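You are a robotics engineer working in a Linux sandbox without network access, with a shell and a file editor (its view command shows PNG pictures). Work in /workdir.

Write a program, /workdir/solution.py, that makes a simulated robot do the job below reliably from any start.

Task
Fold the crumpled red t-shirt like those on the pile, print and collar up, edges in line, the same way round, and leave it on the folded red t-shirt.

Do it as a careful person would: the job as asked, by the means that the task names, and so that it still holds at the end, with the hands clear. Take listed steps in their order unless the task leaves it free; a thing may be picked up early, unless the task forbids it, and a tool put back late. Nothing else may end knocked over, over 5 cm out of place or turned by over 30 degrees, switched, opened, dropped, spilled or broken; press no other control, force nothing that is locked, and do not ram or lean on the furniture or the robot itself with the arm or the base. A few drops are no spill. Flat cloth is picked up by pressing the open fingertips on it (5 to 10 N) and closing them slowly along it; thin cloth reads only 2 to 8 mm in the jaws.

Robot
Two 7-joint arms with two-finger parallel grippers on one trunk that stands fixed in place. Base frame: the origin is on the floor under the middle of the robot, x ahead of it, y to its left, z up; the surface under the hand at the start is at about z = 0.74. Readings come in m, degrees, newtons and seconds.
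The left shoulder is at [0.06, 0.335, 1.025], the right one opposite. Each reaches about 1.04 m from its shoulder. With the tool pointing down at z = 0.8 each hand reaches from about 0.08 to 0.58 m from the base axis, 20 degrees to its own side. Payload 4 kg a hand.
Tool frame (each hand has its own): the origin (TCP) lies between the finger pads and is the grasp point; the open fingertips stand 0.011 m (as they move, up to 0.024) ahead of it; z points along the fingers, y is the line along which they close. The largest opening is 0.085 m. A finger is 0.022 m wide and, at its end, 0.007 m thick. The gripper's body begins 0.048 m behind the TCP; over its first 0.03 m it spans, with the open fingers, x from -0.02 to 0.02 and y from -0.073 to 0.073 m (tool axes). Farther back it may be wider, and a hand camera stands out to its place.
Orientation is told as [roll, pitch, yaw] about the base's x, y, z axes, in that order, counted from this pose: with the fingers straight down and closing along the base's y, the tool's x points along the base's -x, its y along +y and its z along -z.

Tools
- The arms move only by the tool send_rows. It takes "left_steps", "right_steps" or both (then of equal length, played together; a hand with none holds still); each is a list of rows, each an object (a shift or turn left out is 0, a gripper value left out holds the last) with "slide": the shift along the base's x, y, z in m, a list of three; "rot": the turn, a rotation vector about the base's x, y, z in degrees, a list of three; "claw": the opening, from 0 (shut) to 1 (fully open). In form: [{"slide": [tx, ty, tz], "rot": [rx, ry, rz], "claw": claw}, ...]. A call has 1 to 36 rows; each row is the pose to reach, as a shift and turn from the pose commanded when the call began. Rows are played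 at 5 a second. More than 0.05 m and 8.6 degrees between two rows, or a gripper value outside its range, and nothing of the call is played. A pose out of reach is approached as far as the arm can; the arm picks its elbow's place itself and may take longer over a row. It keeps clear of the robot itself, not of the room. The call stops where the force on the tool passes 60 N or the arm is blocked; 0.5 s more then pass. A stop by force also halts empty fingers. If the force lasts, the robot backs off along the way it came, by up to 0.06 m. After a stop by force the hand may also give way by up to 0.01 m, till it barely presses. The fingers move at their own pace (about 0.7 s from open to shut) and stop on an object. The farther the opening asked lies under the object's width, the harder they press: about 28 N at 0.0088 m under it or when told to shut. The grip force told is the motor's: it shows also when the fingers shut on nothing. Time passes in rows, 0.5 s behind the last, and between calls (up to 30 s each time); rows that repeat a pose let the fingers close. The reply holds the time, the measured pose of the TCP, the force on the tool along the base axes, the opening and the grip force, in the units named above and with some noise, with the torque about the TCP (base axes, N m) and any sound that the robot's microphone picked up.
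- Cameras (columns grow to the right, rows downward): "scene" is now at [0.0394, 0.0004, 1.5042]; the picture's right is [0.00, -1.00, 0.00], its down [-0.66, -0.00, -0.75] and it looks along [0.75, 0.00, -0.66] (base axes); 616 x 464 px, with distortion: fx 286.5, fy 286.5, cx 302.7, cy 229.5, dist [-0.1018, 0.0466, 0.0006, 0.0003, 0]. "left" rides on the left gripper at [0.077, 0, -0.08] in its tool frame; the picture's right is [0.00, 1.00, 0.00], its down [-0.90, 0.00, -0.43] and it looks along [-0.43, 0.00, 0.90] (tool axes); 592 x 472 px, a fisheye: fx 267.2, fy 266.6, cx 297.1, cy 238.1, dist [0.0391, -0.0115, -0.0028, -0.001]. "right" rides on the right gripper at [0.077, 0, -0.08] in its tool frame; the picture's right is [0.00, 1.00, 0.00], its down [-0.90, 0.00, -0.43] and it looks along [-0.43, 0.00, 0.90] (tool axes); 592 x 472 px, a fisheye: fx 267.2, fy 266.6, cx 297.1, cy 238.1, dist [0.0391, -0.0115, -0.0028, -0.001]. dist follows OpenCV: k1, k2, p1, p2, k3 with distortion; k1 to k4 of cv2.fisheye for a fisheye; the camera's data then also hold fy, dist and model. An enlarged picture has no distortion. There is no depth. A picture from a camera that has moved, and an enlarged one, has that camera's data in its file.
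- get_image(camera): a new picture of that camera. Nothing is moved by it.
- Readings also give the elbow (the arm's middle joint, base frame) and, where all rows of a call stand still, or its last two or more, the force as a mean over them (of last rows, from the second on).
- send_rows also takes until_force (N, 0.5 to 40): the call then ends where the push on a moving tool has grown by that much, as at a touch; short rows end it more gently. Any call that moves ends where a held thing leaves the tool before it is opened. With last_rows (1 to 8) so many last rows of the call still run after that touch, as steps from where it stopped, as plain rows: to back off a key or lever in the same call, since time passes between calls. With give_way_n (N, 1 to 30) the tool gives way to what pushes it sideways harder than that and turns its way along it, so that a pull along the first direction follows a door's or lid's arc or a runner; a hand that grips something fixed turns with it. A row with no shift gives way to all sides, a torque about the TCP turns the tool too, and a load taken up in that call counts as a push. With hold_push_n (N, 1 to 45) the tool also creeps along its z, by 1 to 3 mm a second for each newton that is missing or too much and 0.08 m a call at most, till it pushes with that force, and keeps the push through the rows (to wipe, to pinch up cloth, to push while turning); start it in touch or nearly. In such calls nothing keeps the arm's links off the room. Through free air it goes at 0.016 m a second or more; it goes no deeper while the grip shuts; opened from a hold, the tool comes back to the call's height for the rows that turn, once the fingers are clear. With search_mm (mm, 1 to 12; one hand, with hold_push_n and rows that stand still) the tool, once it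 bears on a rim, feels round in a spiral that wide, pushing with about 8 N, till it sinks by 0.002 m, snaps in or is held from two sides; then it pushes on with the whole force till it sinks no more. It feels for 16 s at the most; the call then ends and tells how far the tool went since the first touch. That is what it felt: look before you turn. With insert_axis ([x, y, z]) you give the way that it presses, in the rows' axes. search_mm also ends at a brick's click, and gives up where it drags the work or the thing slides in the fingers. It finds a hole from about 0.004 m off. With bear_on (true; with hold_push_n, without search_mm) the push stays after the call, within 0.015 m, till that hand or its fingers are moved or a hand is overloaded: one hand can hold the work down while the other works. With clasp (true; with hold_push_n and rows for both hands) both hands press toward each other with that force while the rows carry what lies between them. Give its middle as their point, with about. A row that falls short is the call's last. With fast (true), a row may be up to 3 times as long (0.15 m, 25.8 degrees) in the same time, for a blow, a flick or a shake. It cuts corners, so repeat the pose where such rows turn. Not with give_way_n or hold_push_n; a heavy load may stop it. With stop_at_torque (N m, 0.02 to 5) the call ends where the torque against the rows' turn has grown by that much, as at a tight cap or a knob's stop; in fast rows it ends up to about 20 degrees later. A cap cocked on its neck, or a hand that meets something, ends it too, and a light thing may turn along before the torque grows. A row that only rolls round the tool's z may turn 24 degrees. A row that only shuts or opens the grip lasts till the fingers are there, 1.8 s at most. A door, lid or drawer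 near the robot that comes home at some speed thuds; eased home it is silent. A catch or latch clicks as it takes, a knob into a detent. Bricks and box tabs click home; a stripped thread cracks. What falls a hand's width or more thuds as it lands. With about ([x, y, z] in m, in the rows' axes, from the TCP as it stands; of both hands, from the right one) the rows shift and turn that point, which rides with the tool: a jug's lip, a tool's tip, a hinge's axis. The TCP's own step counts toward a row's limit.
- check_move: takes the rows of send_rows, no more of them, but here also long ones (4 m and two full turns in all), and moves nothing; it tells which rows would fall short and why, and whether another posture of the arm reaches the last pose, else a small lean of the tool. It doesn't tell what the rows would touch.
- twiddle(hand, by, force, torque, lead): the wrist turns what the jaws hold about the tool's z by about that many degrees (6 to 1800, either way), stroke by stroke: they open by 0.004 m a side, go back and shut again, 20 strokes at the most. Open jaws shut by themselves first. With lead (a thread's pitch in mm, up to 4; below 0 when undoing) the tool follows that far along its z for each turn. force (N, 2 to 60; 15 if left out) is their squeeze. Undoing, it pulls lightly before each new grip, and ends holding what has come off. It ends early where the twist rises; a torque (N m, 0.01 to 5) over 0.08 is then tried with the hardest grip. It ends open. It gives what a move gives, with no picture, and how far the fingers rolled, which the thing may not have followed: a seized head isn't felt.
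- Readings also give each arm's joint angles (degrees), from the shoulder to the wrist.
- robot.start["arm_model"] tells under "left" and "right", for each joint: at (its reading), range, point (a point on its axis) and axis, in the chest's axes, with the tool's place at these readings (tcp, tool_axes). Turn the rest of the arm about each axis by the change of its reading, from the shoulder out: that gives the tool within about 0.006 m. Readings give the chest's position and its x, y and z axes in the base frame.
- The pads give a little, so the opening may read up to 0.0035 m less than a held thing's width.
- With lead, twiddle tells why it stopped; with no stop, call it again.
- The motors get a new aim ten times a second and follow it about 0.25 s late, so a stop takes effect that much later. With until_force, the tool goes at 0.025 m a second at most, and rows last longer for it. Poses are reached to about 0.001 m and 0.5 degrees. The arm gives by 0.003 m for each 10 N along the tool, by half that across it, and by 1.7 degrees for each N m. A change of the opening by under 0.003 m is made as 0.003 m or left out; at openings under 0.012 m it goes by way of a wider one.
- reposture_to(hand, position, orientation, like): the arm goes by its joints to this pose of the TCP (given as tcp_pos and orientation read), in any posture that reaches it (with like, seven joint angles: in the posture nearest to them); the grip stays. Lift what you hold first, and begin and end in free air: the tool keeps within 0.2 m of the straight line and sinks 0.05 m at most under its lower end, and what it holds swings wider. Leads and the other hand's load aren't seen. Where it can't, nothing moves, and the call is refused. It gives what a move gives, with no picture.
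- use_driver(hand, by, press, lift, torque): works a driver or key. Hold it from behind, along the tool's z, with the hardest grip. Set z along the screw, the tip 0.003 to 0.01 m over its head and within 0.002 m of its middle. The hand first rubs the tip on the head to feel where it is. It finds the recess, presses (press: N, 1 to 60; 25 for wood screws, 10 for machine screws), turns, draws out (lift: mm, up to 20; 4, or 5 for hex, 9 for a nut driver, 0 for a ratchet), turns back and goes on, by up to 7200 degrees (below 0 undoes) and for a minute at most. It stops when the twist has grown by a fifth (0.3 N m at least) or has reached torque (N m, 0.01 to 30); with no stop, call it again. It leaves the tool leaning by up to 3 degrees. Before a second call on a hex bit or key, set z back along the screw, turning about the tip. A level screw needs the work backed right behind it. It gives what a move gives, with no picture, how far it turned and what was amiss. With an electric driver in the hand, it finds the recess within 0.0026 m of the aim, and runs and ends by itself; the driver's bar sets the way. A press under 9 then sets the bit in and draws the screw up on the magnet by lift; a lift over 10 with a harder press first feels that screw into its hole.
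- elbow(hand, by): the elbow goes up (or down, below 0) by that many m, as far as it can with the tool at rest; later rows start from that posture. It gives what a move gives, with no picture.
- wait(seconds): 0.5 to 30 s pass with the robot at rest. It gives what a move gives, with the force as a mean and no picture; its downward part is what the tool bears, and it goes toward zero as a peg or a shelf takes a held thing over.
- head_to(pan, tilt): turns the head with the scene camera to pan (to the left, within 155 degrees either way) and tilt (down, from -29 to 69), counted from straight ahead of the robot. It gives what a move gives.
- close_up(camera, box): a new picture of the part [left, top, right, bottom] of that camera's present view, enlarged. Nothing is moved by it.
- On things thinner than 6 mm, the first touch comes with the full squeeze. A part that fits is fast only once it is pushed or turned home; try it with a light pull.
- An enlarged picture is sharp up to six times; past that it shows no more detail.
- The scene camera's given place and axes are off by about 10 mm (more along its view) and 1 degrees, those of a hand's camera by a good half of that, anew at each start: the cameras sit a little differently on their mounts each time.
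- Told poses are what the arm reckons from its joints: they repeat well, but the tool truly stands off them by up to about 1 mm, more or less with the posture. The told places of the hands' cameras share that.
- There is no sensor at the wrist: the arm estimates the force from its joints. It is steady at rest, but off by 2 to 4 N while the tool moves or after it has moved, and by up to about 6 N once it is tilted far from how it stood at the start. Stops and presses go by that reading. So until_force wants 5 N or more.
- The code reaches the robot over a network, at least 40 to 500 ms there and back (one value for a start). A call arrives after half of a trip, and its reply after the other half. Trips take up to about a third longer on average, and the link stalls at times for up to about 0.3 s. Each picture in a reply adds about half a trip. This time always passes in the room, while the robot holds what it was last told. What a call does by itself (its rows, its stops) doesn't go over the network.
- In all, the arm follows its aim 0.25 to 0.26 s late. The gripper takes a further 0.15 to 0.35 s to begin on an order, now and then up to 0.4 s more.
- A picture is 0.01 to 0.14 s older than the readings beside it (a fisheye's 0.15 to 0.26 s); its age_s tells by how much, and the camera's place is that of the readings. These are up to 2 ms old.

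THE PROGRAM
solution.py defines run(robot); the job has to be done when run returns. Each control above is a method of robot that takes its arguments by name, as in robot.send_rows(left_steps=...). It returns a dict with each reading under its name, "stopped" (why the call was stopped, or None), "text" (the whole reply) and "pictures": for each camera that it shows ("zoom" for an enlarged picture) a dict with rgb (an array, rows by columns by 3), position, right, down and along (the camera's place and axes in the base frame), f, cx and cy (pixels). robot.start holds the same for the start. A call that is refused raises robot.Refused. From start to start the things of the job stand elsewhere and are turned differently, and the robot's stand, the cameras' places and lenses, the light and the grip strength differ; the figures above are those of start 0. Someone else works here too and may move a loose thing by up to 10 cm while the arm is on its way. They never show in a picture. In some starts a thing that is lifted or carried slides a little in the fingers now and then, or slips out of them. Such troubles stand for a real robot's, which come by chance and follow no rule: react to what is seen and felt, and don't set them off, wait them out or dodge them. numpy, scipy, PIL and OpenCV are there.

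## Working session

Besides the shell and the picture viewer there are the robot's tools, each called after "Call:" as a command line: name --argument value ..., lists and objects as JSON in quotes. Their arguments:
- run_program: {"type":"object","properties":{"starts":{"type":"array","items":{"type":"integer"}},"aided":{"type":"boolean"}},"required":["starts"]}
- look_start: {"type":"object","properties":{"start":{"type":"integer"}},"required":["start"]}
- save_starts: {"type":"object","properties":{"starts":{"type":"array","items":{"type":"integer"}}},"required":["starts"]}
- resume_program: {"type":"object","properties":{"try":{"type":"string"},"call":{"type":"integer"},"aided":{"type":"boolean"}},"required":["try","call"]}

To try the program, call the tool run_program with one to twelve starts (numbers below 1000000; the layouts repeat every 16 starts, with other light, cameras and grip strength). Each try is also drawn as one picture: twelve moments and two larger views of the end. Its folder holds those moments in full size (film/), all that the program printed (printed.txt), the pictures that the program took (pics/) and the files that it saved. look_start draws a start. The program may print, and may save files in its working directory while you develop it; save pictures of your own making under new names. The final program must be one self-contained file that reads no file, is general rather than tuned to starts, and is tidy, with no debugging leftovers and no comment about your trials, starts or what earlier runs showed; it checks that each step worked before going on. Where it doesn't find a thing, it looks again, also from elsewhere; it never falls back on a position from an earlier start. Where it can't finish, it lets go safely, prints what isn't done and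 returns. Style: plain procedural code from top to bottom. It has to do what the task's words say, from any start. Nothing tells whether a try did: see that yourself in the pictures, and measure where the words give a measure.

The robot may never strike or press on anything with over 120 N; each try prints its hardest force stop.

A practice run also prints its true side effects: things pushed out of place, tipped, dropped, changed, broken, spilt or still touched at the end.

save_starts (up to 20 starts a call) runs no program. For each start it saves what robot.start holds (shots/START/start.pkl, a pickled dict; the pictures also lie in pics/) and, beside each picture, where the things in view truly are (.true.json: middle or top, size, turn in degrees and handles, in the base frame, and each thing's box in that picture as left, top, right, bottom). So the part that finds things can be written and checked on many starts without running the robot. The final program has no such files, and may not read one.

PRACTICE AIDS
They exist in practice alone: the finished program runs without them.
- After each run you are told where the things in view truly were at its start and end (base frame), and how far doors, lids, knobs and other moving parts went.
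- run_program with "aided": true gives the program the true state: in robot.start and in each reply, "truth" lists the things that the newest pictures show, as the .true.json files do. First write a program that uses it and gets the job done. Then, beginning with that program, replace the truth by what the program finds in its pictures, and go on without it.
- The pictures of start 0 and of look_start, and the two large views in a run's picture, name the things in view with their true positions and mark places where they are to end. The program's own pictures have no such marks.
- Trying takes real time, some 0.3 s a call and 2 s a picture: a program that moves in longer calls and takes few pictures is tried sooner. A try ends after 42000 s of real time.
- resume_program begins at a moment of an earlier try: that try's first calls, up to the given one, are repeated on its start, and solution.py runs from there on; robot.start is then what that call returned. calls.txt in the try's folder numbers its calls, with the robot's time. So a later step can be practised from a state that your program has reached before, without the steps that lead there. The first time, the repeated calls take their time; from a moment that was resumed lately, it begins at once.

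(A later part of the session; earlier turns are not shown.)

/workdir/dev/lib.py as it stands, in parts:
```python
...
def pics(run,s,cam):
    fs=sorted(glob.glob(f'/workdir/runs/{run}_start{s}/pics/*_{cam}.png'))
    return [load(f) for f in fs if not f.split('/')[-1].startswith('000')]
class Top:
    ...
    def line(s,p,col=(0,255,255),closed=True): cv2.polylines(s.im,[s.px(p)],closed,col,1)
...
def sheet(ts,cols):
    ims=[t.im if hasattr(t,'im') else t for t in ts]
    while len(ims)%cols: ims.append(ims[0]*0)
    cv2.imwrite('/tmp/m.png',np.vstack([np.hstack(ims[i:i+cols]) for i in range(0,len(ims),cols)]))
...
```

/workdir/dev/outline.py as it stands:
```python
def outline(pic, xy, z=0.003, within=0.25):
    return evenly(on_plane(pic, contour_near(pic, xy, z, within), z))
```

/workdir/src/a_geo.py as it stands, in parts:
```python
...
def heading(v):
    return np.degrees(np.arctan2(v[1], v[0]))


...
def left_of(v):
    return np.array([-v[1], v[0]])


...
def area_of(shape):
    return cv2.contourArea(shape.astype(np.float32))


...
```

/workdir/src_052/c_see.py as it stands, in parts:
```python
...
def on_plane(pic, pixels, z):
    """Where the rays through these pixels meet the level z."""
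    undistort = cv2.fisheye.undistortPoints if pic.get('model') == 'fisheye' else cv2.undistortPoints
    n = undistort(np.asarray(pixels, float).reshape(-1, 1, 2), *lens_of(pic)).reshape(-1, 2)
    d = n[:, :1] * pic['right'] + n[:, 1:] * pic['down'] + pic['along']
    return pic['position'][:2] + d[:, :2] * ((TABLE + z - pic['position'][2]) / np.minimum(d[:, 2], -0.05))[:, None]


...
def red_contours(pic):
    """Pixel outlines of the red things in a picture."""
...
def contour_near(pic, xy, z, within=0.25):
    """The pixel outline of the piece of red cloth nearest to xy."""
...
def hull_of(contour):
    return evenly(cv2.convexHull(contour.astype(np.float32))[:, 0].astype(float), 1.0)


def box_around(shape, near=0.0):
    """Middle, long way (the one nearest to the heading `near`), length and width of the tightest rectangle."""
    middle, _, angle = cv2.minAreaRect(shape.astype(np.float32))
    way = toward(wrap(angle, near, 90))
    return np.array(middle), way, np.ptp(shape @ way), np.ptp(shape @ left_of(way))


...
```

```bash
cd /workdir/dev; cat > fin2.py <<'E'
"""fin2.py RUN starts: last top view of the pile, with the outline of the pile before (yellow), and measures."""
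exec(open('/workdir/dev/lib.py').read())
run=sys.argv[1]; ts=[]
for s in sys.argv[2].split(','):
    P=pics(run,s,'left'); a,b=P[-4],P[-2]
    if np.linalg.norm(a['position']-b['position'])>0.04: print(s,'views differ')
    sa=on_plane(a,hull_of(contour_near(a,a['position'][:2]-[0.03,0],0.045,0.3)),0.045)
    sb=on_plane(b,hull_of(contour_near(b,b['position'][:2]-[0.03,0],0.067,0.3)),0.067)
    m,w,L,W=box_around(sa,0); m2,w2,L2,W2=box_around(sb,0)
    e=[(sb@v).max()-(sa@v).max() for v in (w,-w,left_of(w),-left_of(w))]
    print(s,'size diff cm %.1f %.1f'%((L2-L)*100,(W2-W)*100),'edges beyond (collar,fold,left,right) cm',np.round(np.array(e)*100,1),'turn %.1f'%(heading(w2)-heading(w)),'fill %.2f'%(area_of(sb)/L2/W2))
    t=Top(b,m,0.3,380,0.067); t.line(sa); ts.append(t)
sheet(ts,4)
E
python3 fin2.py 053 193,194,195,196,197,199,200,201,203,205,207,208
```

```text
193 size diff cm 0.9 1.0 edges beyond (collar,fold,left,right) cm [0.7 0.3 0.1 0.8] turn -2.5 fill 0.93
194 size diff cm 1.0 -0.0 edges beyond (collar,fold,left,right) cm [ 1.2 -0.1 -0.4  0.4] turn -0.5 fill 0.94
195 size diff cm 1.0 0.7 edges beyond (collar,fold,left,right) cm [ 1.1 -0.  -0.4  1.1] turn -4.3 fill 0.92
196 size diff cm 1.4 0.1 edges beyond (collar,fold,left,right) cm [ 1.3  0.1 -0.3  0.4] turn -0.2 fill 0.95
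197 size diff cm 1.1 0.4 edges beyond (collar,fold,left,right) cm [0.9 0.3 0.3 0.1] turn -2.2 fill 0.91
199 size diff cm 1.1 -0.2 edges beyond (collar,fold,left,right) cm [ 1.   0.4 -0.3  0.3] turn -2.8 fill 0.93
200 size diff cm 0.9 0.9 edges beyond (collar,fold,left,right) cm [ 1.4 -0.4  0.6  0.3] turn -1.0 fill 0.91
201 size diff cm 0.4 -0.2 edges beyond (collar,fold,left,right) cm [ 0.1  0.3  0.  -0.2] turn 0.2 fill 0.95
203 size diff cm 0.7 -0.6 edges beyond (collar,fold,left,right) cm [-0.1  0.6  0.  -0.2] turn 2.1 fill 0.93
205 size diff cm 0.6 1.4 edges beyond (collar,fold,left,right) cm [ 0.9 -0.   0.8  0.7] turn -2.5 fill 0.92
207 size diff cm 1.4 0.3 edges beyond (collar,fold,left,right) cm [ 1.   0.4 -0.3  0.6] turn -0.2 fill 0.93
208 size diff cm 0.5 1.2 edges beyond (collar,fold,left,right) cm [ 1.1  0.1  1.7 -0.4] turn 3.6 fill 0.93
```

View /tmp/m.png

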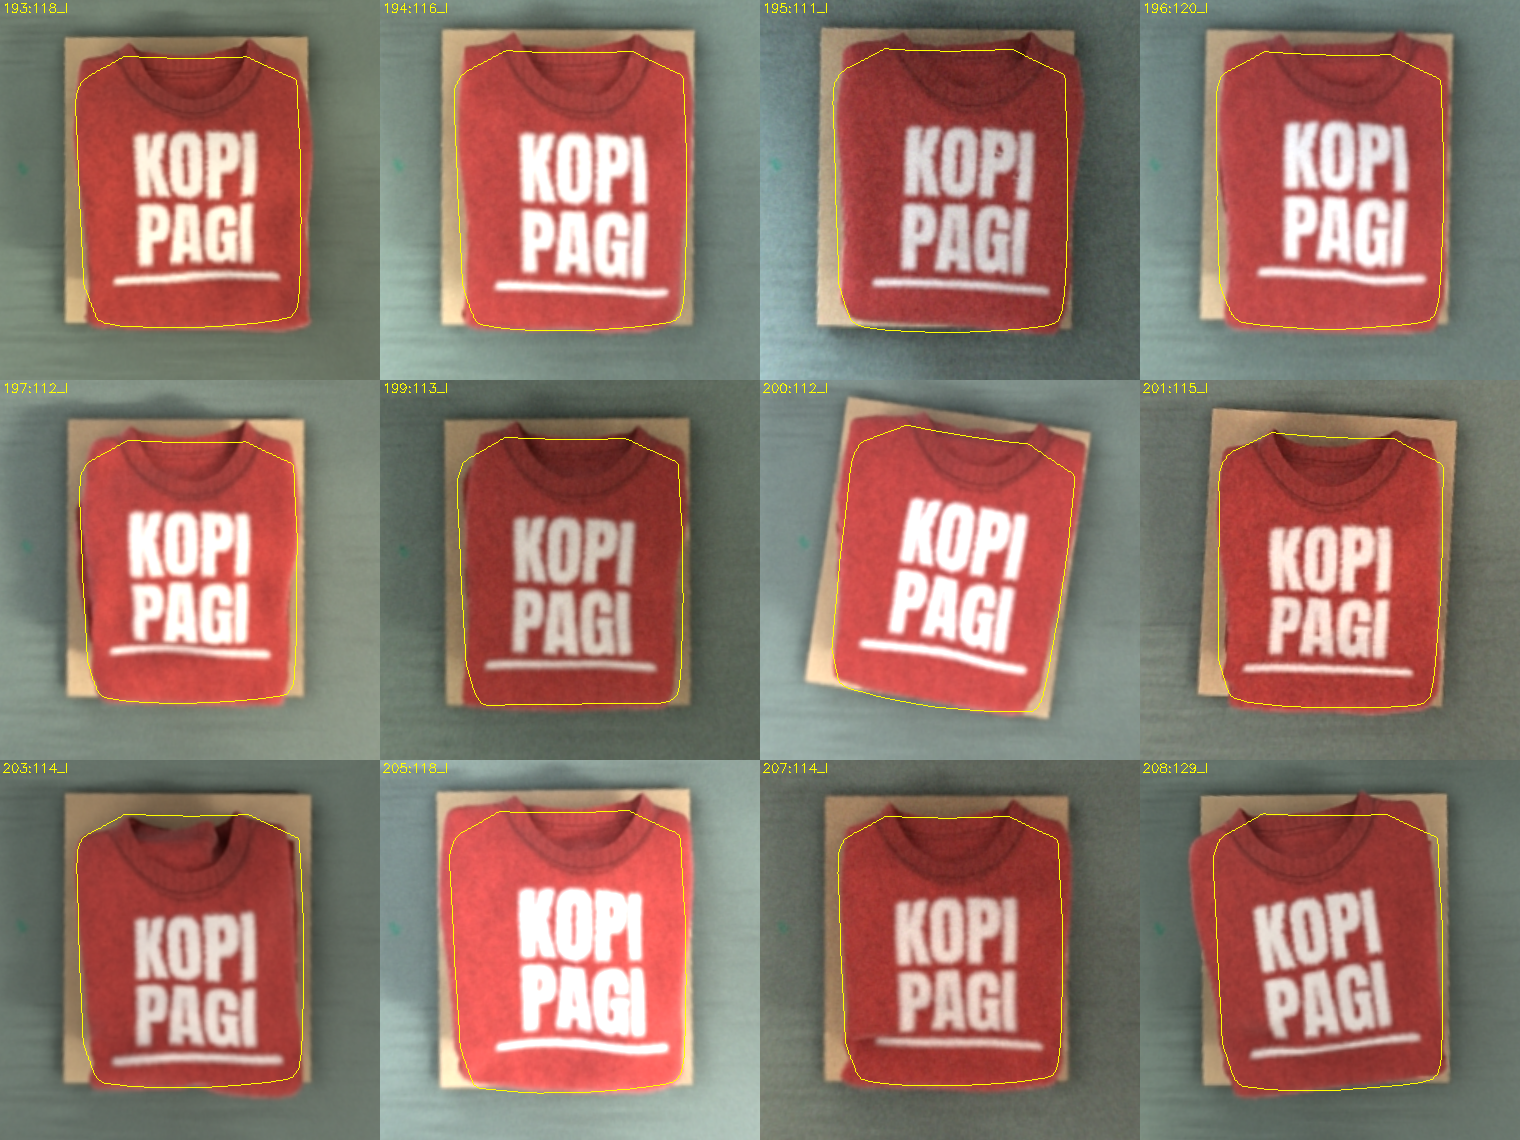

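```bash
cd /workdir/dev; cat > side.py <<'E'
exec(open('/workdir/dev/lib.py').read())
run=sys.argv[1]; ts=[]
for k in (-1,-2):
  for s in sys.argv[2].split(','):
    p=pics(run,s,'left')[k]
    cs=red_contours(p); c=max(cs,key=len); m=(c.max(0)+c.min(0))/2; r=int(np.ptp(c,axis=0).max()*0.62)
    im=cv2.getRectSubPix(p['rgb'][:,:,::-1].copy(),(2*r,2*r),tuple(map(float,m)))
    im=np.clip(cv2.resize(im,(380,380),interpolation=cv2.INTER_CUBIC)*1.4,0,255).astype(np.uint8); cv2.putText(im,s,(2,12),0,0.45,(0,255,255),1); ts.append(im)
sheet(ts,len(sys.argv[2].split(',')))
E
python3 side.py 053 203,207,208,193; ls ../runs/053_start208/film
```

```text
00_0s.png
01_16s.png
02_39s.png
03_60s.png
04_77s.png
05_96s.png
06_109s.png
07_132s.png
08_149s.png
09_182s.png
10_203s.png
11_231s.png
```

View /tmp/m.png

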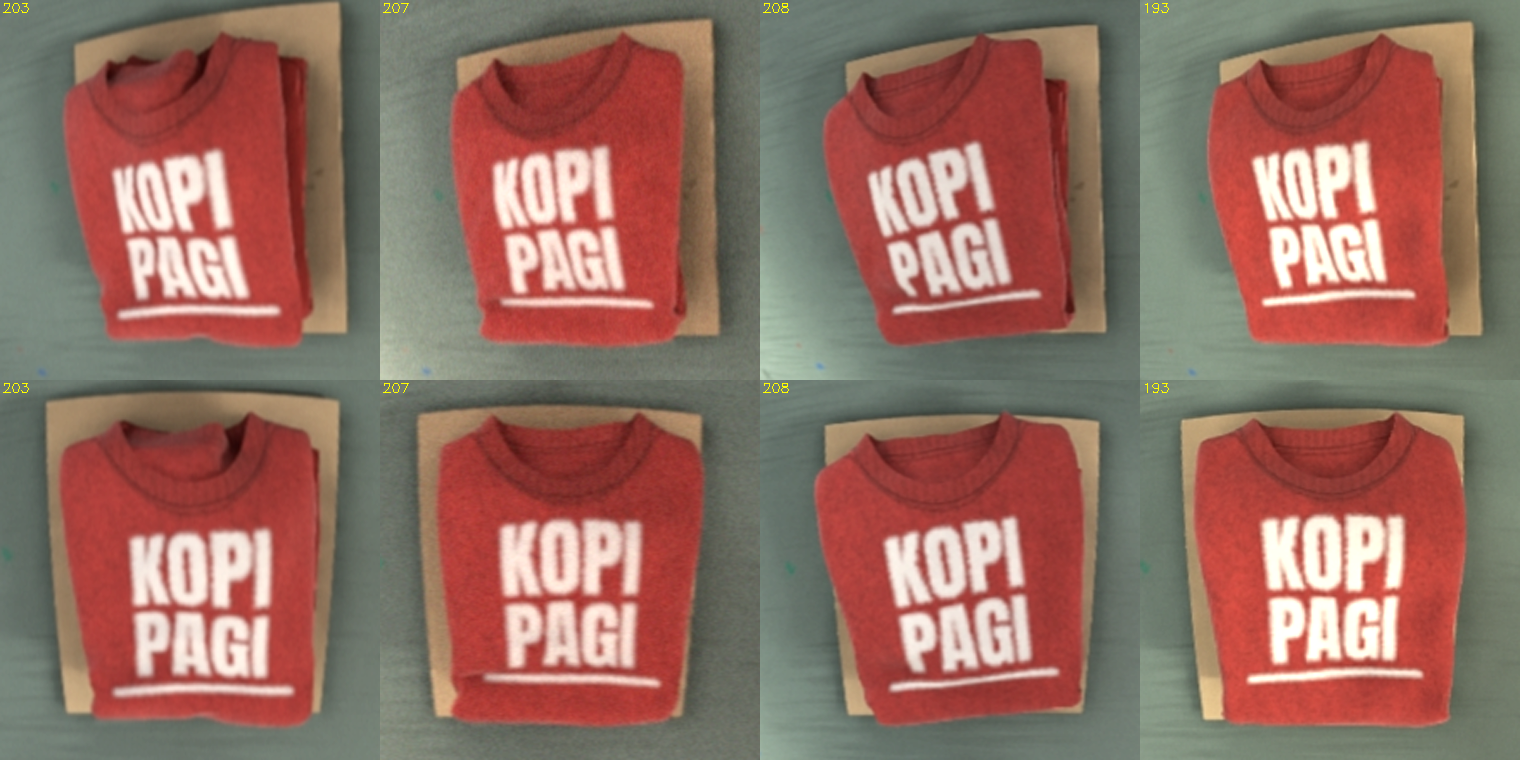

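Call:
run_program --starts '[198,202,204,206,216,224,5001,5014,77770,123452,400014,999984]'

```text
start 198: the program ran to its end; ended at 228 s after 92 calls; force stops 0; side effects: none; picture: runs/054_start198/film.png
truly, at the start (base frame, m): red pile top [0.516, 0.32, 0.794], turned -90.0 degrees; red t-shirt middle [0.559, -0.315, 0.766], its own corners (two of the hem, then the upper outer ends) [[0.547, -0.33, 0.741], [0.613, -0.317, 0.741], [0.654, -0.309, 0.745], [0.468, -0.353, 0.741]], the middle of its top edge [0.668, -0.354, 0.741], 24% lying open; folded red t-shirt middle [0.511, 0.315, 0.783], turned -89.0 degrees; folded red t-shirt middle [0.521, 0.319, 0.762], turned -91.0 degrees; shirt board middle [0.516, 0.32, 0.746], turned -90.0 degrees
truly, at the end (base frame, m): red pile top [0.516, 0.32, 0.794], turned -90.0 degrees; red t-shirt middle [0.518, 0.315, 0.808], its own corners (two of the hem, then the upper outer ends) [[0.6, 0.368, 0.8], [0.608, 0.29, 0.798], [0.536, 0.301, 0.82], [0.551, 0.355, 0.813]], the middle of its top edge [0.628, 0.311, 0.792], 27% lying open; folded red t-shirt middle [0.511, 0.315, 0.783], turned -89.0 degrees; folded red t-shirt middle [0.521, 0.319, 0.762], turned -91.0 degrees; shirt board middle [0.516, 0.32, 0.746], turned -90.0 degrees
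the shirt lies folded on the pile

start 202: the program ran to its end; ended at 205 s after 97 calls; force stops 0; side effects: none; picture: runs/054_start202/film.png
truly, at the start (base frame, m): red pile top [0.516, 0.37, 0.794], turned -90.0 degrees; red t-shirt middle [0.534, -0.335, 0.766], its own corners (two of the hem, then the upper outer ends) [[0.524, -0.351, 0.741], [0.587, -0.329, 0.741], [0.627, -0.314, 0.745], [0.449, -0.386, 0.741]], the middle of its top edge [0.647, -0.356, 0.741], 24% lying open; folded red t-shirt middle [0.511, 0.366, 0.783], turned -89.0 degrees; folded red t-shirt middle [0.521, 0.37, 0.762], turned -91.0 degrees; shirt board middle [0.516, 0.37, 0.746], turned -90.0 degrees
truly, at the end (base frame, m): red pile top [0.516, 0.37, 0.794], turned -90.0 degrees; red t-shirt middle [0.514, 0.366, 0.808], its own corners (two of the hem, then the upper outer ends) [[0.602, 0.418, 0.805], [0.592, 0.34, 0.806], [0.532, 0.357, 0.808], [0.53, 0.403, 0.803]], the middle of its top edge [0.626, 0.369, 0.791], 27% lying open; folded red t-shirt middle [0.511, 0.366, 0.783], turned -89.0 degrees; folded red t-shirt middle [0.521, 0.37, 0.762], turned -91.0 degrees; shirt board middle [0.516, 0.37, 0.746], turned -90.0 degrees
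the shirt lies folded on the pile

start 204: the program ran to its end; ended at 245 s after 96 calls; force stops 0; side effects: none; picture: runs/054_start204/film.png
truly, at the start (base frame, m): red pile top [0.466, 0.37, 0.794], turned -90.0 degrees; red t-shirt middle [0.49, -0.259, 0.766], its own corners (two of the hem, then the upper outer ends) [[0.484, -0.277, 0.741], [0.54, -0.24, 0.741], [0.575, -0.217, 0.745], [0.42, -0.328, 0.741]], the middle of its top edge [0.605, -0.253, 0.741], 24% lying open; folded red t-shirt middle [0.461, 0.365, 0.783], turned -89.0 degrees; folded red t-shirt middle [0.471, 0.369, 0.762], turned -91.0 degrees; shirt board middle [0.466, 0.37, 0.746], turned -90.0 degrees
truly, at the end (base frame, m): red pile top [0.466, 0.37, 0.794], turned -90.0 degrees; red t-shirt middle [0.455, 0.366, 0.808], its own corners (two of the hem, then the upper outer ends) [[0.539, 0.423, 0.799], [0.532, 0.34, 0.798], [0.502, 0.309, 0.809], [0.483, 0.395, 0.805]], the middle of its top edge [0.569, 0.361, 0.796], 27% lying open; folded red t-shirt middle [0.461, 0.365, 0.783], turned -89.0 degrees; folded red t-shirt middle [0.471, 0.369, 0.762], turned -91.0 degrees; shirt board middle [0.466, 0.37, 0.746], turned -90.0 degrees
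the shirt lies folded on the pile

start 206: the program ran to its end; ended at 223 s after 92 calls; force stops 0; side effects: none; picture: runs/054_start206/film.png
truly, at the start (base frame, m): red pile top [0.516, 0.292, 0.794], turned -95.0 degrees; red t-shirt middle [0.548, -0.3, 0.766], its own corners (two of the hem, then the upper outer ends) [[0.544, -0.319, 0.741], [0.596, -0.278, 0.741], [0.629, -0.251, 0.745], [0.484, -0.375, 0.741]], the middle of its top edge [0.662, -0.285, 0.741], 24% lying open; folded red t-shirt middle [0.51, 0.288, 0.783], turned -94.0 degrees; folded red t-shirt middle [0.52, 0.287, 0.762], turned -97.0 degrees; shirt board middle [0.516, 0.292, 0.746], turned -95.0 degrees
truly, at the end (base frame, m): red pile top [0.516, 0.292, 0.794], turned -95.0 degrees; red t-shirt middle [0.515, 0.291, 0.808], its own corners (two of the hem, then the upper outer ends) [[0.601, 0.326, 0.8], [0.586, 0.266, 0.802], [0.556, 0.236, 0.805], [0.56, 0.305, 0.81]], the middle of its top edge [0.63, 0.292, 0.787], 26% lying open; folded red t-shirt middle [0.51, 0.288, 0.783], turned -94.0 degrees; folded red t-shirt middle [0.52, 0.287, 0.762], turned -97.0 degrees; shirt board middle [0.516, 0.292, 0.746], turned -95.0 degrees
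the shirt lies folded on the pile

start 216: the program ran to its end; ended at 224 s after 94 calls; force stops 0; side effects: none; picture: runs/054_start216/film.png
truly, at the start (base frame, m): red pile top [0.615, 0.34, 0.794], turned -98.0 degrees; red t-shirt middle [0.588, -0.369, 0.766], its own corners (two of the hem, then the upper outer ends) [[0.582, -0.387, 0.741], [0.639, -0.352, 0.741], [0.674, -0.33, 0.745], [0.516, -0.437, 0.741]], the middle of its top edge [0.703, -0.367, 0.741], 24% lying open; folded red t-shirt middle [0.609, 0.336, 0.783], turned -97.0 degrees; folded red t-shirt middle [0.619, 0.333, 0.762], turned -99.0 degrees; shirt board middle [0.615, 0.34, 0.746], turned -98.0 degrees
truly, at the end (base frame, m): red pile top [0.615, 0.34, 0.794], turned -98.0 degrees; red t-shirt middle [0.618, 0.337, 0.807], its own corners (two of the hem, then the upper outer ends) [[0.707, 0.374, 0.799], [0.684, 0.298, 0.801], [0.65, 0.297, 0.814], [0.656, 0.374, 0.806]], the middle of its top edge [0.728, 0.323, 0.782], 27% lying open; folded red t-shirt middle [0.609, 0.336, 0.783], turned -97.0 degrees; folded red t-shirt middle [0.619, 0.333, 0.762], turned -99.0 degrees; shirt board middle [0.615, 0.34, 0.746], turned -98.0 degrees
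the shirt lies folded on the pile

start 224: the program ran to its end; ended at 203 s after 93 calls; force stops 0; side effects: none; picture: runs/054_start224/film.png
truly, at the start (base frame, m): red pile top [0.666, 0.37, 0.794], turned -90.0 degrees; red t-shirt middle [0.628, -0.26, 0.766], its own corners (two of the hem, then the upper outer ends) [[0.62, -0.277, 0.741], [0.679, -0.247, 0.741], [0.717, -0.228, 0.745], [0.55, -0.321, 0.741]], the middle of its top edge [0.742, -0.267, 0.741], 24% lying open; folded red t-shirt middle [0.661, 0.366, 0.783], turned -89.0 degrees; folded red t-shirt middle [0.671, 0.37, 0.762], turned -91.0 degrees; shirt board middle [0.666, 0.37, 0.746], turned -90.0 degrees
truly, at the end (base frame, m): red pile top [0.666, 0.37, 0.794], turned -90.0 degrees; red t-shirt middle [0.65, 0.373, 0.807], its own corners (two of the hem, then the upper outer ends) [[0.727, 0.414, 0.802], [0.717, 0.335, 0.805], [0.665, 0.349, 0.801], [0.705, 0.423, 0.814]], the middle of its top edge [0.772, 0.372, 0.795], 28% lying open; folded red t-shirt middle [0.661, 0.366, 0.783], turned -89.0 degrees; folded red t-shirt middle [0.671, 0.37, 0.762], turned -91.0 degrees; shirt board middle [0.666, 0.37, 0.746], turned -90.0 degrees
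the shirt lies folded on the pile

start 5001: the program ran to its end; ended at 210 s after 94 calls; force stops 0; side effects: none; picture: runs/054_start5001/film.png
truly, at the start (base frame, m): red pile top [0.515, 0.288, 0.794], turned -93.0 degrees; red t-shirt middle [0.527, -0.272, 0.766], its own corners (two of the hem, then the upper outer ends) [[0.524, -0.29, 0.741], [0.575, -0.247, 0.741], [0.607, -0.22, 0.745], [0.466, -0.349, 0.741]], the middle of its top edge [0.641, -0.252, 0.741], 24% lying open; folded red t-shirt middle [0.51, 0.284, 0.783], turned -92.0 degrees; folded red t-shirt middle [0.52, 0.285, 0.762], turned -94.0 degrees; shirt board middle [0.515, 0.288, 0.746], turned -93.0 degrees
truly, at the end (base frame, m): red pile top [0.515, 0.288, 0.794], turned -93.0 degrees; red t-shirt middle [0.503, 0.282, 0.808], its own corners (two of the hem, then the upper outer ends) [[0.598, 0.33, 0.799], [0.58, 0.247, 0.808], [0.535, 0.241, 0.811], [0.54, 0.259, 0.807]], the middle of its top edge [0.612, 0.274, 0.795], 27% lying open; folded red t-shirt middle [0.51, 0.284, 0.783], turned -92.0 degrees; folded red t-shirt middle [0.52, 0.285, 0.762], turned -94.0 degrees; shirt board middle [0.515, 0.288, 0.746], turned -93.0 degrees
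the shirt lies folded on the pile

start 5014: the program ran to its end; ended at 240 s after 98 calls; force stops 0; side effects: none; picture: runs/054_start5014/film.png
truly, at the start (base frame, m): red pile top [0.516, 0.32, 0.794], turned -90.0 degrees; red t-shirt middle [0.559, -0.315, 0.766], its own corners (two of the hem, then the upper outer ends) [[0.547, -0.33, 0.741], [0.613, -0.317, 0.741], [0.654, -0.309, 0.745], [0.468, -0.353, 0.741]], the middle of its top edge [0.668, -0.354, 0.741], 24% lying open; folded red t-shirt middle [0.511, 0.315, 0.783], turned -89.0 degrees; folded red t-shirt middle [0.521, 0.319, 0.762], turned -91.0 degrees; shirt board middle [0.516, 0.32, 0.746], turned -90.0 degrees
truly, at the end (base frame, m): red pile top [0.516, 0.32, 0.794], turned -90.0 degrees; red t-shirt middle [0.5, 0.315, 0.809], its own corners (two of the hem, then the upper outer ends) [[0.587, 0.356, 0.804], [0.554, 0.3, 0.807], [0.528, 0.244, 0.795], [0.533, 0.364, 0.813]], the middle of its top edge [0.621, 0.309, 0.795], 26% lying open; folded red t-shirt middle [0.511, 0.315, 0.783], turned -89.0 degrees; folded red t-shirt middle [0.521, 0.319, 0.762], turned -91.0 degrees; shirt board middle [0.516, 0.32, 0.746], turned -90.0 degrees
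the shirt lies folded on the pile

start 77770: the program ran to its end; ended at 239 s after 96 calls; force stops 0; side effects: none; picture: runs/054_start77770/film.png
truly, at the start (base frame, m): red pile top [0.516, 0.37, 0.794], turned -90.0 degrees; red t-shirt middle [0.534, -0.335, 0.766], its own corners (two of the hem, then the upper outer ends) [[0.524, -0.351, 0.741], [0.587, -0.329, 0.741], [0.627, -0.314, 0.745], [0.449, -0.386, 0.741]], the middle of its top edge [0.647, -0.356, 0.741], 24% lying open; folded red t-shirt middle [0.511, 0.366, 0.783], turned -89.0 degrees; folded red t-shirt middle [0.521, 0.37, 0.762], turned -91.0 degrees; shirt board middle [0.516, 0.37, 0.746], turned -90.0 degrees
truly, at the end (base frame, m): red pile top [0.516, 0.37, 0.794], turned -90.0 degrees; red t-shirt middle [0.507, 0.372, 0.808], its own corners (two of the hem, then the upper outer ends) [[0.588, 0.396, 0.799], [0.585, 0.348, 0.801], [0.535, 0.342, 0.809], [0.518, 0.4, 0.812]], the middle of its top edge [0.627, 0.374, 0.79], 26% lying open; folded red t-shirt middle [0.511, 0.366, 0.783], turned -89.0 degrees; folded red t-shirt middle [0.521, 0.37, 0.762], turned -91.0 degrees; shirt board middle [0.516, 0.37, 0.746], turned -90.0 degrees
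the shirt lies folded on the pile

start 123452: the program ran to its end; ended at 219 s after 93 calls; force stops 0; side effects: none; picture: runs/054_start123452/film.png
truly, at the start (base frame, m): red pile top [0.466, 0.37, 0.794], turned -90.0 degrees; red t-shirt middle [0.49, -0.259, 0.766], its own corners (two of the hem, then the upper outer ends) [[0.485, -0.277, 0.741], [0.54, -0.24, 0.741], [0.575, -0.216, 0.745], [0.42, -0.328, 0.741]], the middle of its top edge [0.605, -0.253, 0.741], 24% lying open; folded red t-shirt middle [0.461, 0.365, 0.783], turned -89.0 degrees; folded red t-shirt middle [0.471, 0.37, 0.762], turned -91.0 degrees; shirt board middle [0.466, 0.37, 0.746], turned -90.0 degrees
truly, at the end (base frame, m): red pile top [0.466, 0.37, 0.794], turned -90.0 degrees; red t-shirt middle [0.465, 0.365, 0.808], its own corners (two of the hem, then the upper outer ends) [[0.559, 0.42, 0.798], [0.525, 0.334, 0.797], [0.515, 0.308, 0.804], [0.514, 0.394, 0.813]], the middle of its top edge [0.579, 0.367, 0.788], 28% lying open; folded red t-shirt middle [0.461, 0.366, 0.783], turned -89.0 degrees; folded red t-shirt middle [0.471, 0.37, 0.762], turned -91.0 degrees; shirt board middle [0.466, 0.37, 0.746], turned -90.0 degrees
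the shirt lies folded on the pile

start 400014: the program ran to its end; ended at 247 s after 93 calls; force stops 0; side effects: none; picture: runs/054_start400014/film.png
truly, at the start (base frame, m): red pile top [0.516, 0.292, 0.794], turned -95.0 degrees; red t-shirt middle [0.548, -0.3, 0.766], its own corners (two of the hem, then the upper outer ends) [[0.544, -0.319, 0.741], [0.596, -0.278, 0.741], [0.629, -0.251, 0.745], [0.484, -0.375, 0.741]], the middle of its top edge [0.662, -0.285, 0.741], 24% lying open; folded red t-shirt middle [0.51, 0.288, 0.783], turned -94.0 degrees; folded red t-shirt middle [0.52, 0.287, 0.762], turned -97.0 degrees; shirt board middle [0.516, 0.292, 0.746], turned -95.0 degrees
truly, at the end (base frame, m): red pile top [0.516, 0.292, 0.794], turned -95.0 degrees; red t-shirt middle [0.512, 0.285, 0.807], its own corners (two of the hem, then the upper outer ends) [[0.598, 0.335, 0.8], [0.587, 0.256, 0.8], [0.564, 0.221, 0.812], [0.55, 0.333, 0.805]], the middle of its top edge [0.626, 0.275, 0.794], 28% lying open; folded red t-shirt middle [0.51, 0.288, 0.783], turned -94.0 degrees; folded red t-shirt middle [0.52, 0.287, 0.762], turned -97.0 degrees; shirt board middle [0.516, 0.292, 0.746], turned -95.0 degrees
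the shirt lies folded on the pile

start 999984: the program ran to its end; ended at 206 s after 94 calls; force stops 0; side effects: none; picture: runs/054_start999984/film.png
truly, at the start (base frame, m): red pile top [0.666, 0.37, 0.794], turned -90.0 degrees; red t-shirt middle [0.628, -0.26, 0.766], its own corners (two of the hem, then the upper outer ends) [[0.62, -0.277, 0.741], [0.679, -0.247, 0.741], [0.717, -0.228, 0.745], [0.55, -0.321, 0.741]], the middle of its top edge [0.742, -0.267, 0.741], 24% lying open; folded red t-shirt middle [0.661, 0.366, 0.783], turned -89.0 degrees; folded red t-shirt middle [0.671, 0.37, 0.762], turned -91.0 degrees; shirt board middle [0.666, 0.37, 0.746], turned -90.0 degrees
truly, at the end (base frame, m): red pile top [0.666, 0.37, 0.794], turned -90.0 degrees; red t-shirt middle [0.663, 0.363, 0.809], its own corners (two of the hem, then the upper outer ends) [[0.754, 0.416, 0.801], [0.729, 0.356, 0.803], [0.71, 0.329, 0.808], [0.685, 0.393, 0.808]], the middle of its top edge [0.78, 0.351, 0.788], 28% lying open; folded red t-shirt middle [0.661, 0.366, 0.783], turned -89.0 degrees; folded red t-shirt middle [0.671, 0.37, 0.762], turned -91.0 degrees; shirt board middle [0.666, 0.37, 0.746], turned -90.0 degrees
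the shirt lies folded on the pile
```

```bash
cd /workdir/dev; python3 fin2.py 054 198,202,204,206,216,224,5001,5014,77770,123452,400014,999984; cmp ../solution.py ../runs/054_start198/solution.py && echo same; grep -il "left the tool\|slipp\|thud" ../runs/05[34]_start*/calls.txt; head -5 ../runs/054_start198/calls.txt | cut -c1-200
```

```text
198 size diff cm -0.1 0.6 edges beyond (collar,fold,left,right) cm [ 0.9 -0.9  0.1  0.6] turn -0.8 fill 0.93
202 size diff cm 0.5 0.7 edges beyond (collar,fold,left,right) cm [ 1.3 -0.8  0.3  0.4] turn 0.2 fill 0.93
204 size diff cm 1.1 0.6 edges beyond (collar,fold,left,right) cm [1.  0.2 0.3 0.3] turn -0.8 fill 0.92
206 size diff cm 0.4 0.2 edges beyond (collar,fold,left,right) cm [ 1.2 -0.8  0.8 -0.6] turn 0.6 fill 0.92
216 size diff cm 0.1 0.5 edges beyond (collar,fold,left,right) cm [ 1.2 -0.9  0.1  0.4] turn -2.0 fill 0.92
224 size diff cm 1.6 0.5 edges beyond (collar,fold,left,right) cm [ 1.2  0.4  0.6 -0. ] turn 0.5 fill 0.93
5001 size diff cm 0.3 0.8 edges beyond (collar,fold,left,right) cm [0.3 0.  0.  0.8] turn 0.2 fill 0.92
5014 size diff cm 1.6 -0.5 edges beyond (collar,fold,left,right) cm [ 1.2  0.8 -0.4 -0. ] turn -3.1 fill 0.91
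77770 size diff cm 1.0 -0.3 edges beyond (collar,fold,left,right) cm [ 1.1 -0.1  0.1 -0.3] turn -0.3 fill 0.95
123452 size diff cm 0.5 1.1 edges beyond (collar,fold,left,right) cm [ 0.9 -0.2  0.1  1. ] turn -5.3 fill 0.92
400014 size diff cm 0.4 1.8 edges beyond (collar,fold,left,right) cm [ 1.1 -0.5  0.6  1.2] turn 0.6 fill 0.90
999984 size diff cm 0.9 0.4 edges beyond (collar,fold,left,right) cm [ 1.1 -0.2 -0.6  1. ] turn -2.2 fill 0.93
same
1 2.9 s send_rows
2 4.2 s head_to
3 4.4 s get_image
4 6.4 s send_rows
5 6.6 s get_image
```

View /tmp/m.png

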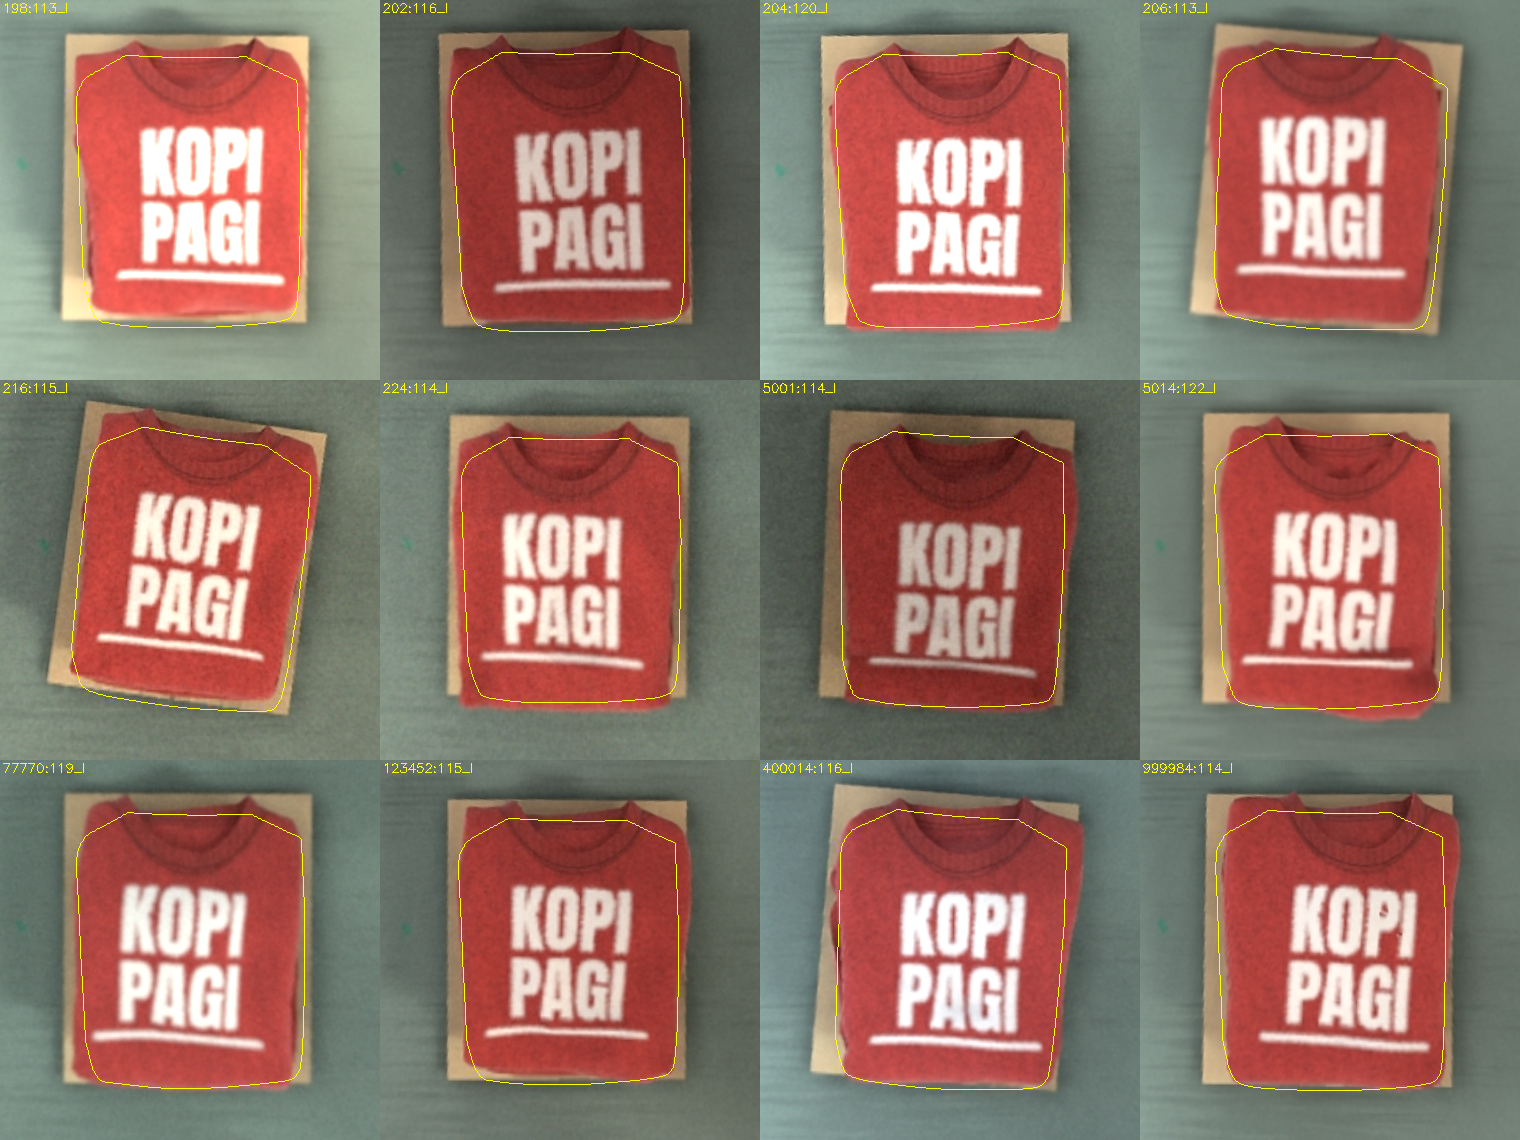

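```bash
cd /workdir/runs; for d in 053_start* 054_start*; do echo "$d $(awk '{printf "%s", ($4=="send_rows"?"r":($4=="get_image"?"I":($4=="reposture_to"?"":"h")))}' $d/calls.txt)"; done; cd ../dev; python3 - <<'E'
exec(open('/workdir/dev/lib.py').read())
ts=[]
for p in pics('053','208','right'):
    try:
        sh=outline(p,p['position'][:2]-[0.05,0],0.005,0.35); c=(sh.max(0)+sh.min(0))/2
    except Trouble: c=p['position'][:2]
    ts.append(Top(p,c,0.62,215,0.005))
sheet(ts,7)
E
```

```text
053_start193 rhIrIrIrrrrrIrrrrrIrIrIrIrIrrrrrIrIrIrIrIrIrIrIrIrrrrIrrrrIrrrrrIrrrrrIrrrrrIrIrIrIrrrrrIrIr
053_start194 rhIrIrIrrrrrIrrrrrIrIrIrIrIrrrrrIrIrIrIrIrIrIrIrrrrIrrrrIrrrrrIrrrrrIrrrrrIrIrIrIrrrrrIrIr
053_start195 rhIrIrIrrrrrIrrrrrIrIrIrIrIrrrrrIrIrIrIrIrIrIrIrrrrIrrrrIrrrrrIrrrrrIrrrrrIrIrIrIrrrrrIrIr
053_start196 rhIrIrIrrrrrIrrrrrIrIrIrIrIrrrrrIrIrIrIrIrIrIrIrrrrIrrrrIrrrrrIrrrrrIrrrrIrrrrrIrIrIrIrrrrrIrIr
053_start197 rhIrIrIrrrrrIrrrrrIrIrIrIrIrrrrrIrIrIrIrIrIrIrIrrrrIrrrrIrrrrrIrrrrrIrrrrrIrIrIrIrrrrrIrIr
053_start199 rhIrIrIrrrrrIrrrrrIrIrIrIrIrrrrrIrIrIrIrIrIrIrIrrrrIrrrrIrrrrrIrrrrrIrrrrrIrIrIrIrrrrrIrIr
053_start200 rhIrIrIrrrrrIrrrrrIrIrIrIrIrrrrrIrIrIrIrIrIrIrIrrrrIrrrrIrrrrrIrrrrrIrrrrrIrIrIrIrrrrrIrIr
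053_start201 rhIrIrIrrrrrIrrrrrIrIrIrIrIrrrrrIrIrIrIrIrIrIrIrrrrIrrrrIrrrrrIrrrrrIrrrrrIrIrIrIrrrrrIrIr
053_start203 rhIrIrIrrrrrIrrrrrIrIrIrIrIrrrrrIrIrIrIrIrIrIrIrrrrIrrrrIrrrrrIrrrrrIrrrrrIrIrIrIrrrrrIrIr
053_start205 rhIrIrIrrrrrIrrrrrIrIrIrIrIrrrrrIrIrIrIrIrIrIrIrrrrIrrrrIrrrrrIrrrrrIrrrrrIrIrIrIrrrrrIrIr
053_start207 rhIrIrIrrrrrIrrrrrIrIrIrIrIrrrrrIrIrIrIrIrIrIrIrrrrIrrrrIrrrrrIrrrrrIrrrrrIrIrIrIrrrrrIrIr
053_start208 rhIrIrIrrrrrIrrrrrIrIrIrIrIrrrrrIrIrIrIrIrIrIrIrrrrIrrrrIrrrrrIrrrrrIrrrrrIrrrrrIrrrrrIrIrIrIrrrrrIrIr
054_start123452 rhIrIrIrrrrrIrrrrrIrIrIrIrIrrrrrIrIrIrIrIrIrIrIrrrrIrrrrIrrrrrIrrrrrIrrrrrIrIrIrIrrrrrIrIr
054_start198 rhIrIrIrrrrrIrrrrrIrIrIrIrIrrrrrIrIrIrIrIrIrIrIrrrrIrrrrIrrrrrIrrrrrIrrrrrIrIrIrIrrrrrIrIr
054_start202 rhIrIrIrrrrrIrrrrrIrIrIrIrIrrrrrIrIrIrIrIrIrIrIrrrrIrrrrIrrrrrIrrrrrIrrrrrIrIrIrIrIrrrrrIrIr
054_start204 rhIrIrIrrrrrIrrrrrIrIrIrIrIrrrrrIrIrIrIrIrIrIrIrIrrrrIrrrrIrrrrrIrrrrrIrrrrrIrIrIrIrrrrrIrIr
054_start206 rhIrIrIrrrrrIrrrrrIrIrIrIrIrrrrrIrIrIrIrIrIrIrIrrrrIrrrrIrrrrrIrrrrrIrrrrrIrIrIrIrrrrrIrIr
054_start216 rhIrIrIrrrrrIrrrrrIrIrIrIrIrrrrrIrIrIrIrIrIrIrIrrrrIrrrrIrrrrrIrrrrrIrrrrrIrIrIrIrrrrrIrIr
054_start224 rhIrIrIrrrrrIrrrrrIrIrIrIrIrrrrrIrIrIrIrIrIrIrIrrrrIrrrrIrrrrrIrrrrrIrrrrrIrIrIrIrrrrrIrIr
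054_start400014 rhIrIrIrrrrrIrrrrrIrIrIrIrIrrrrrIrIrIrIrIrIrIrIrrrrIrrrrIrrrrrIrrrrrIrrrrrIrIrIrIrrrrrIrIr
054_start5001 rhIrIrIrrrrrIrrrrrIrIrIrIrIrrrrrIrIrIrIrIrIrIrIrIrrrrIrrrrIrrrrrIrrrrrIrrrrrIrIrIrIrrrrrIrIr
054_start5014 rhIrIrIrrrrrIrrrrrIrIrIrIrIrrrrrIrIrIrIrIrIrIrIrrrrIrrrrIrrrrrIrrrrrIrrrrrIrIrIrIrrrrIrrrrrIrIr
054_start77770 rhIrIrIrrrrrIrrrrrIrIrIrIrIrrrrrIrIrIrIrIrIrIrIrrrrIrrrrIrrrrrIrrrrrIrrrrrIrIrIrIrrrrrIrIr
054_start999984 rhIrIrIrrrrrIrrrrrIrIrIrIrIrrrrrIrIrIrIrIrIrIrIrrrrIrrrrIrrrrrIrrrrrIrrrrrIrIrIrIrrrrrIrIr
```

View /tmp/m.png

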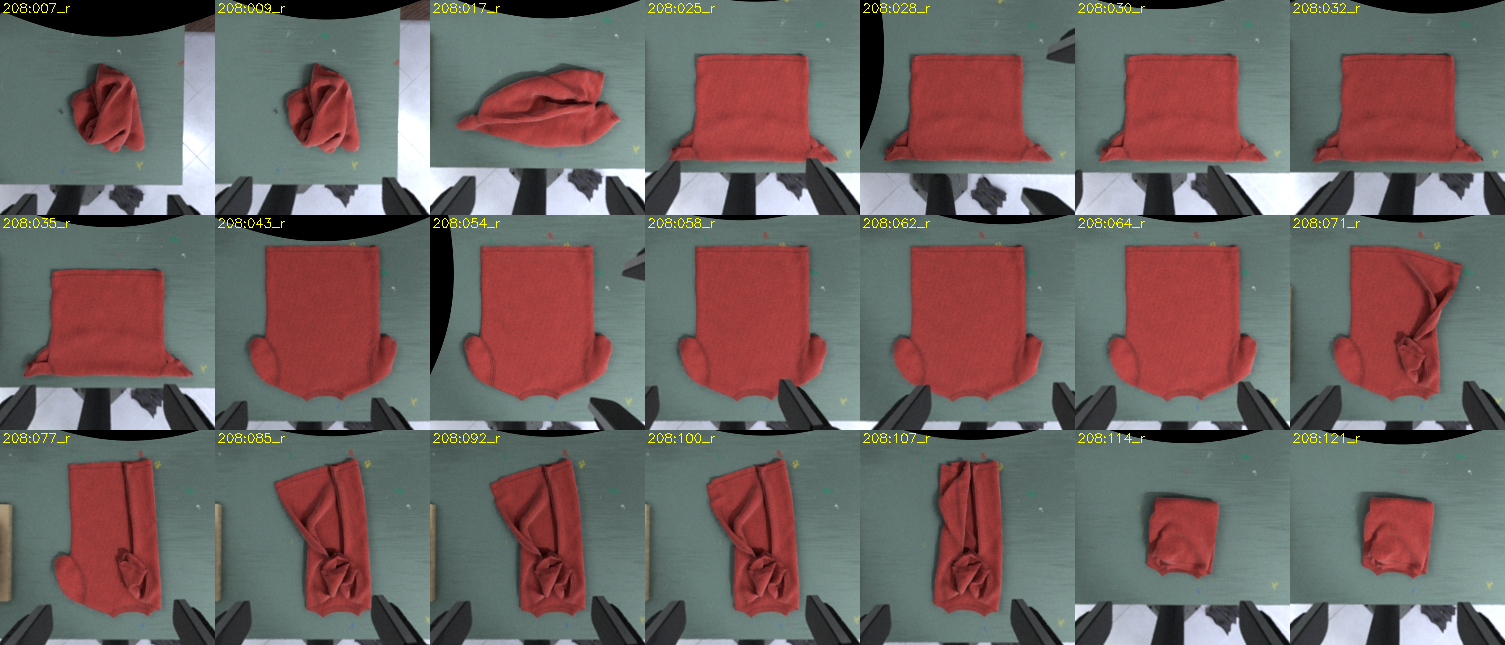

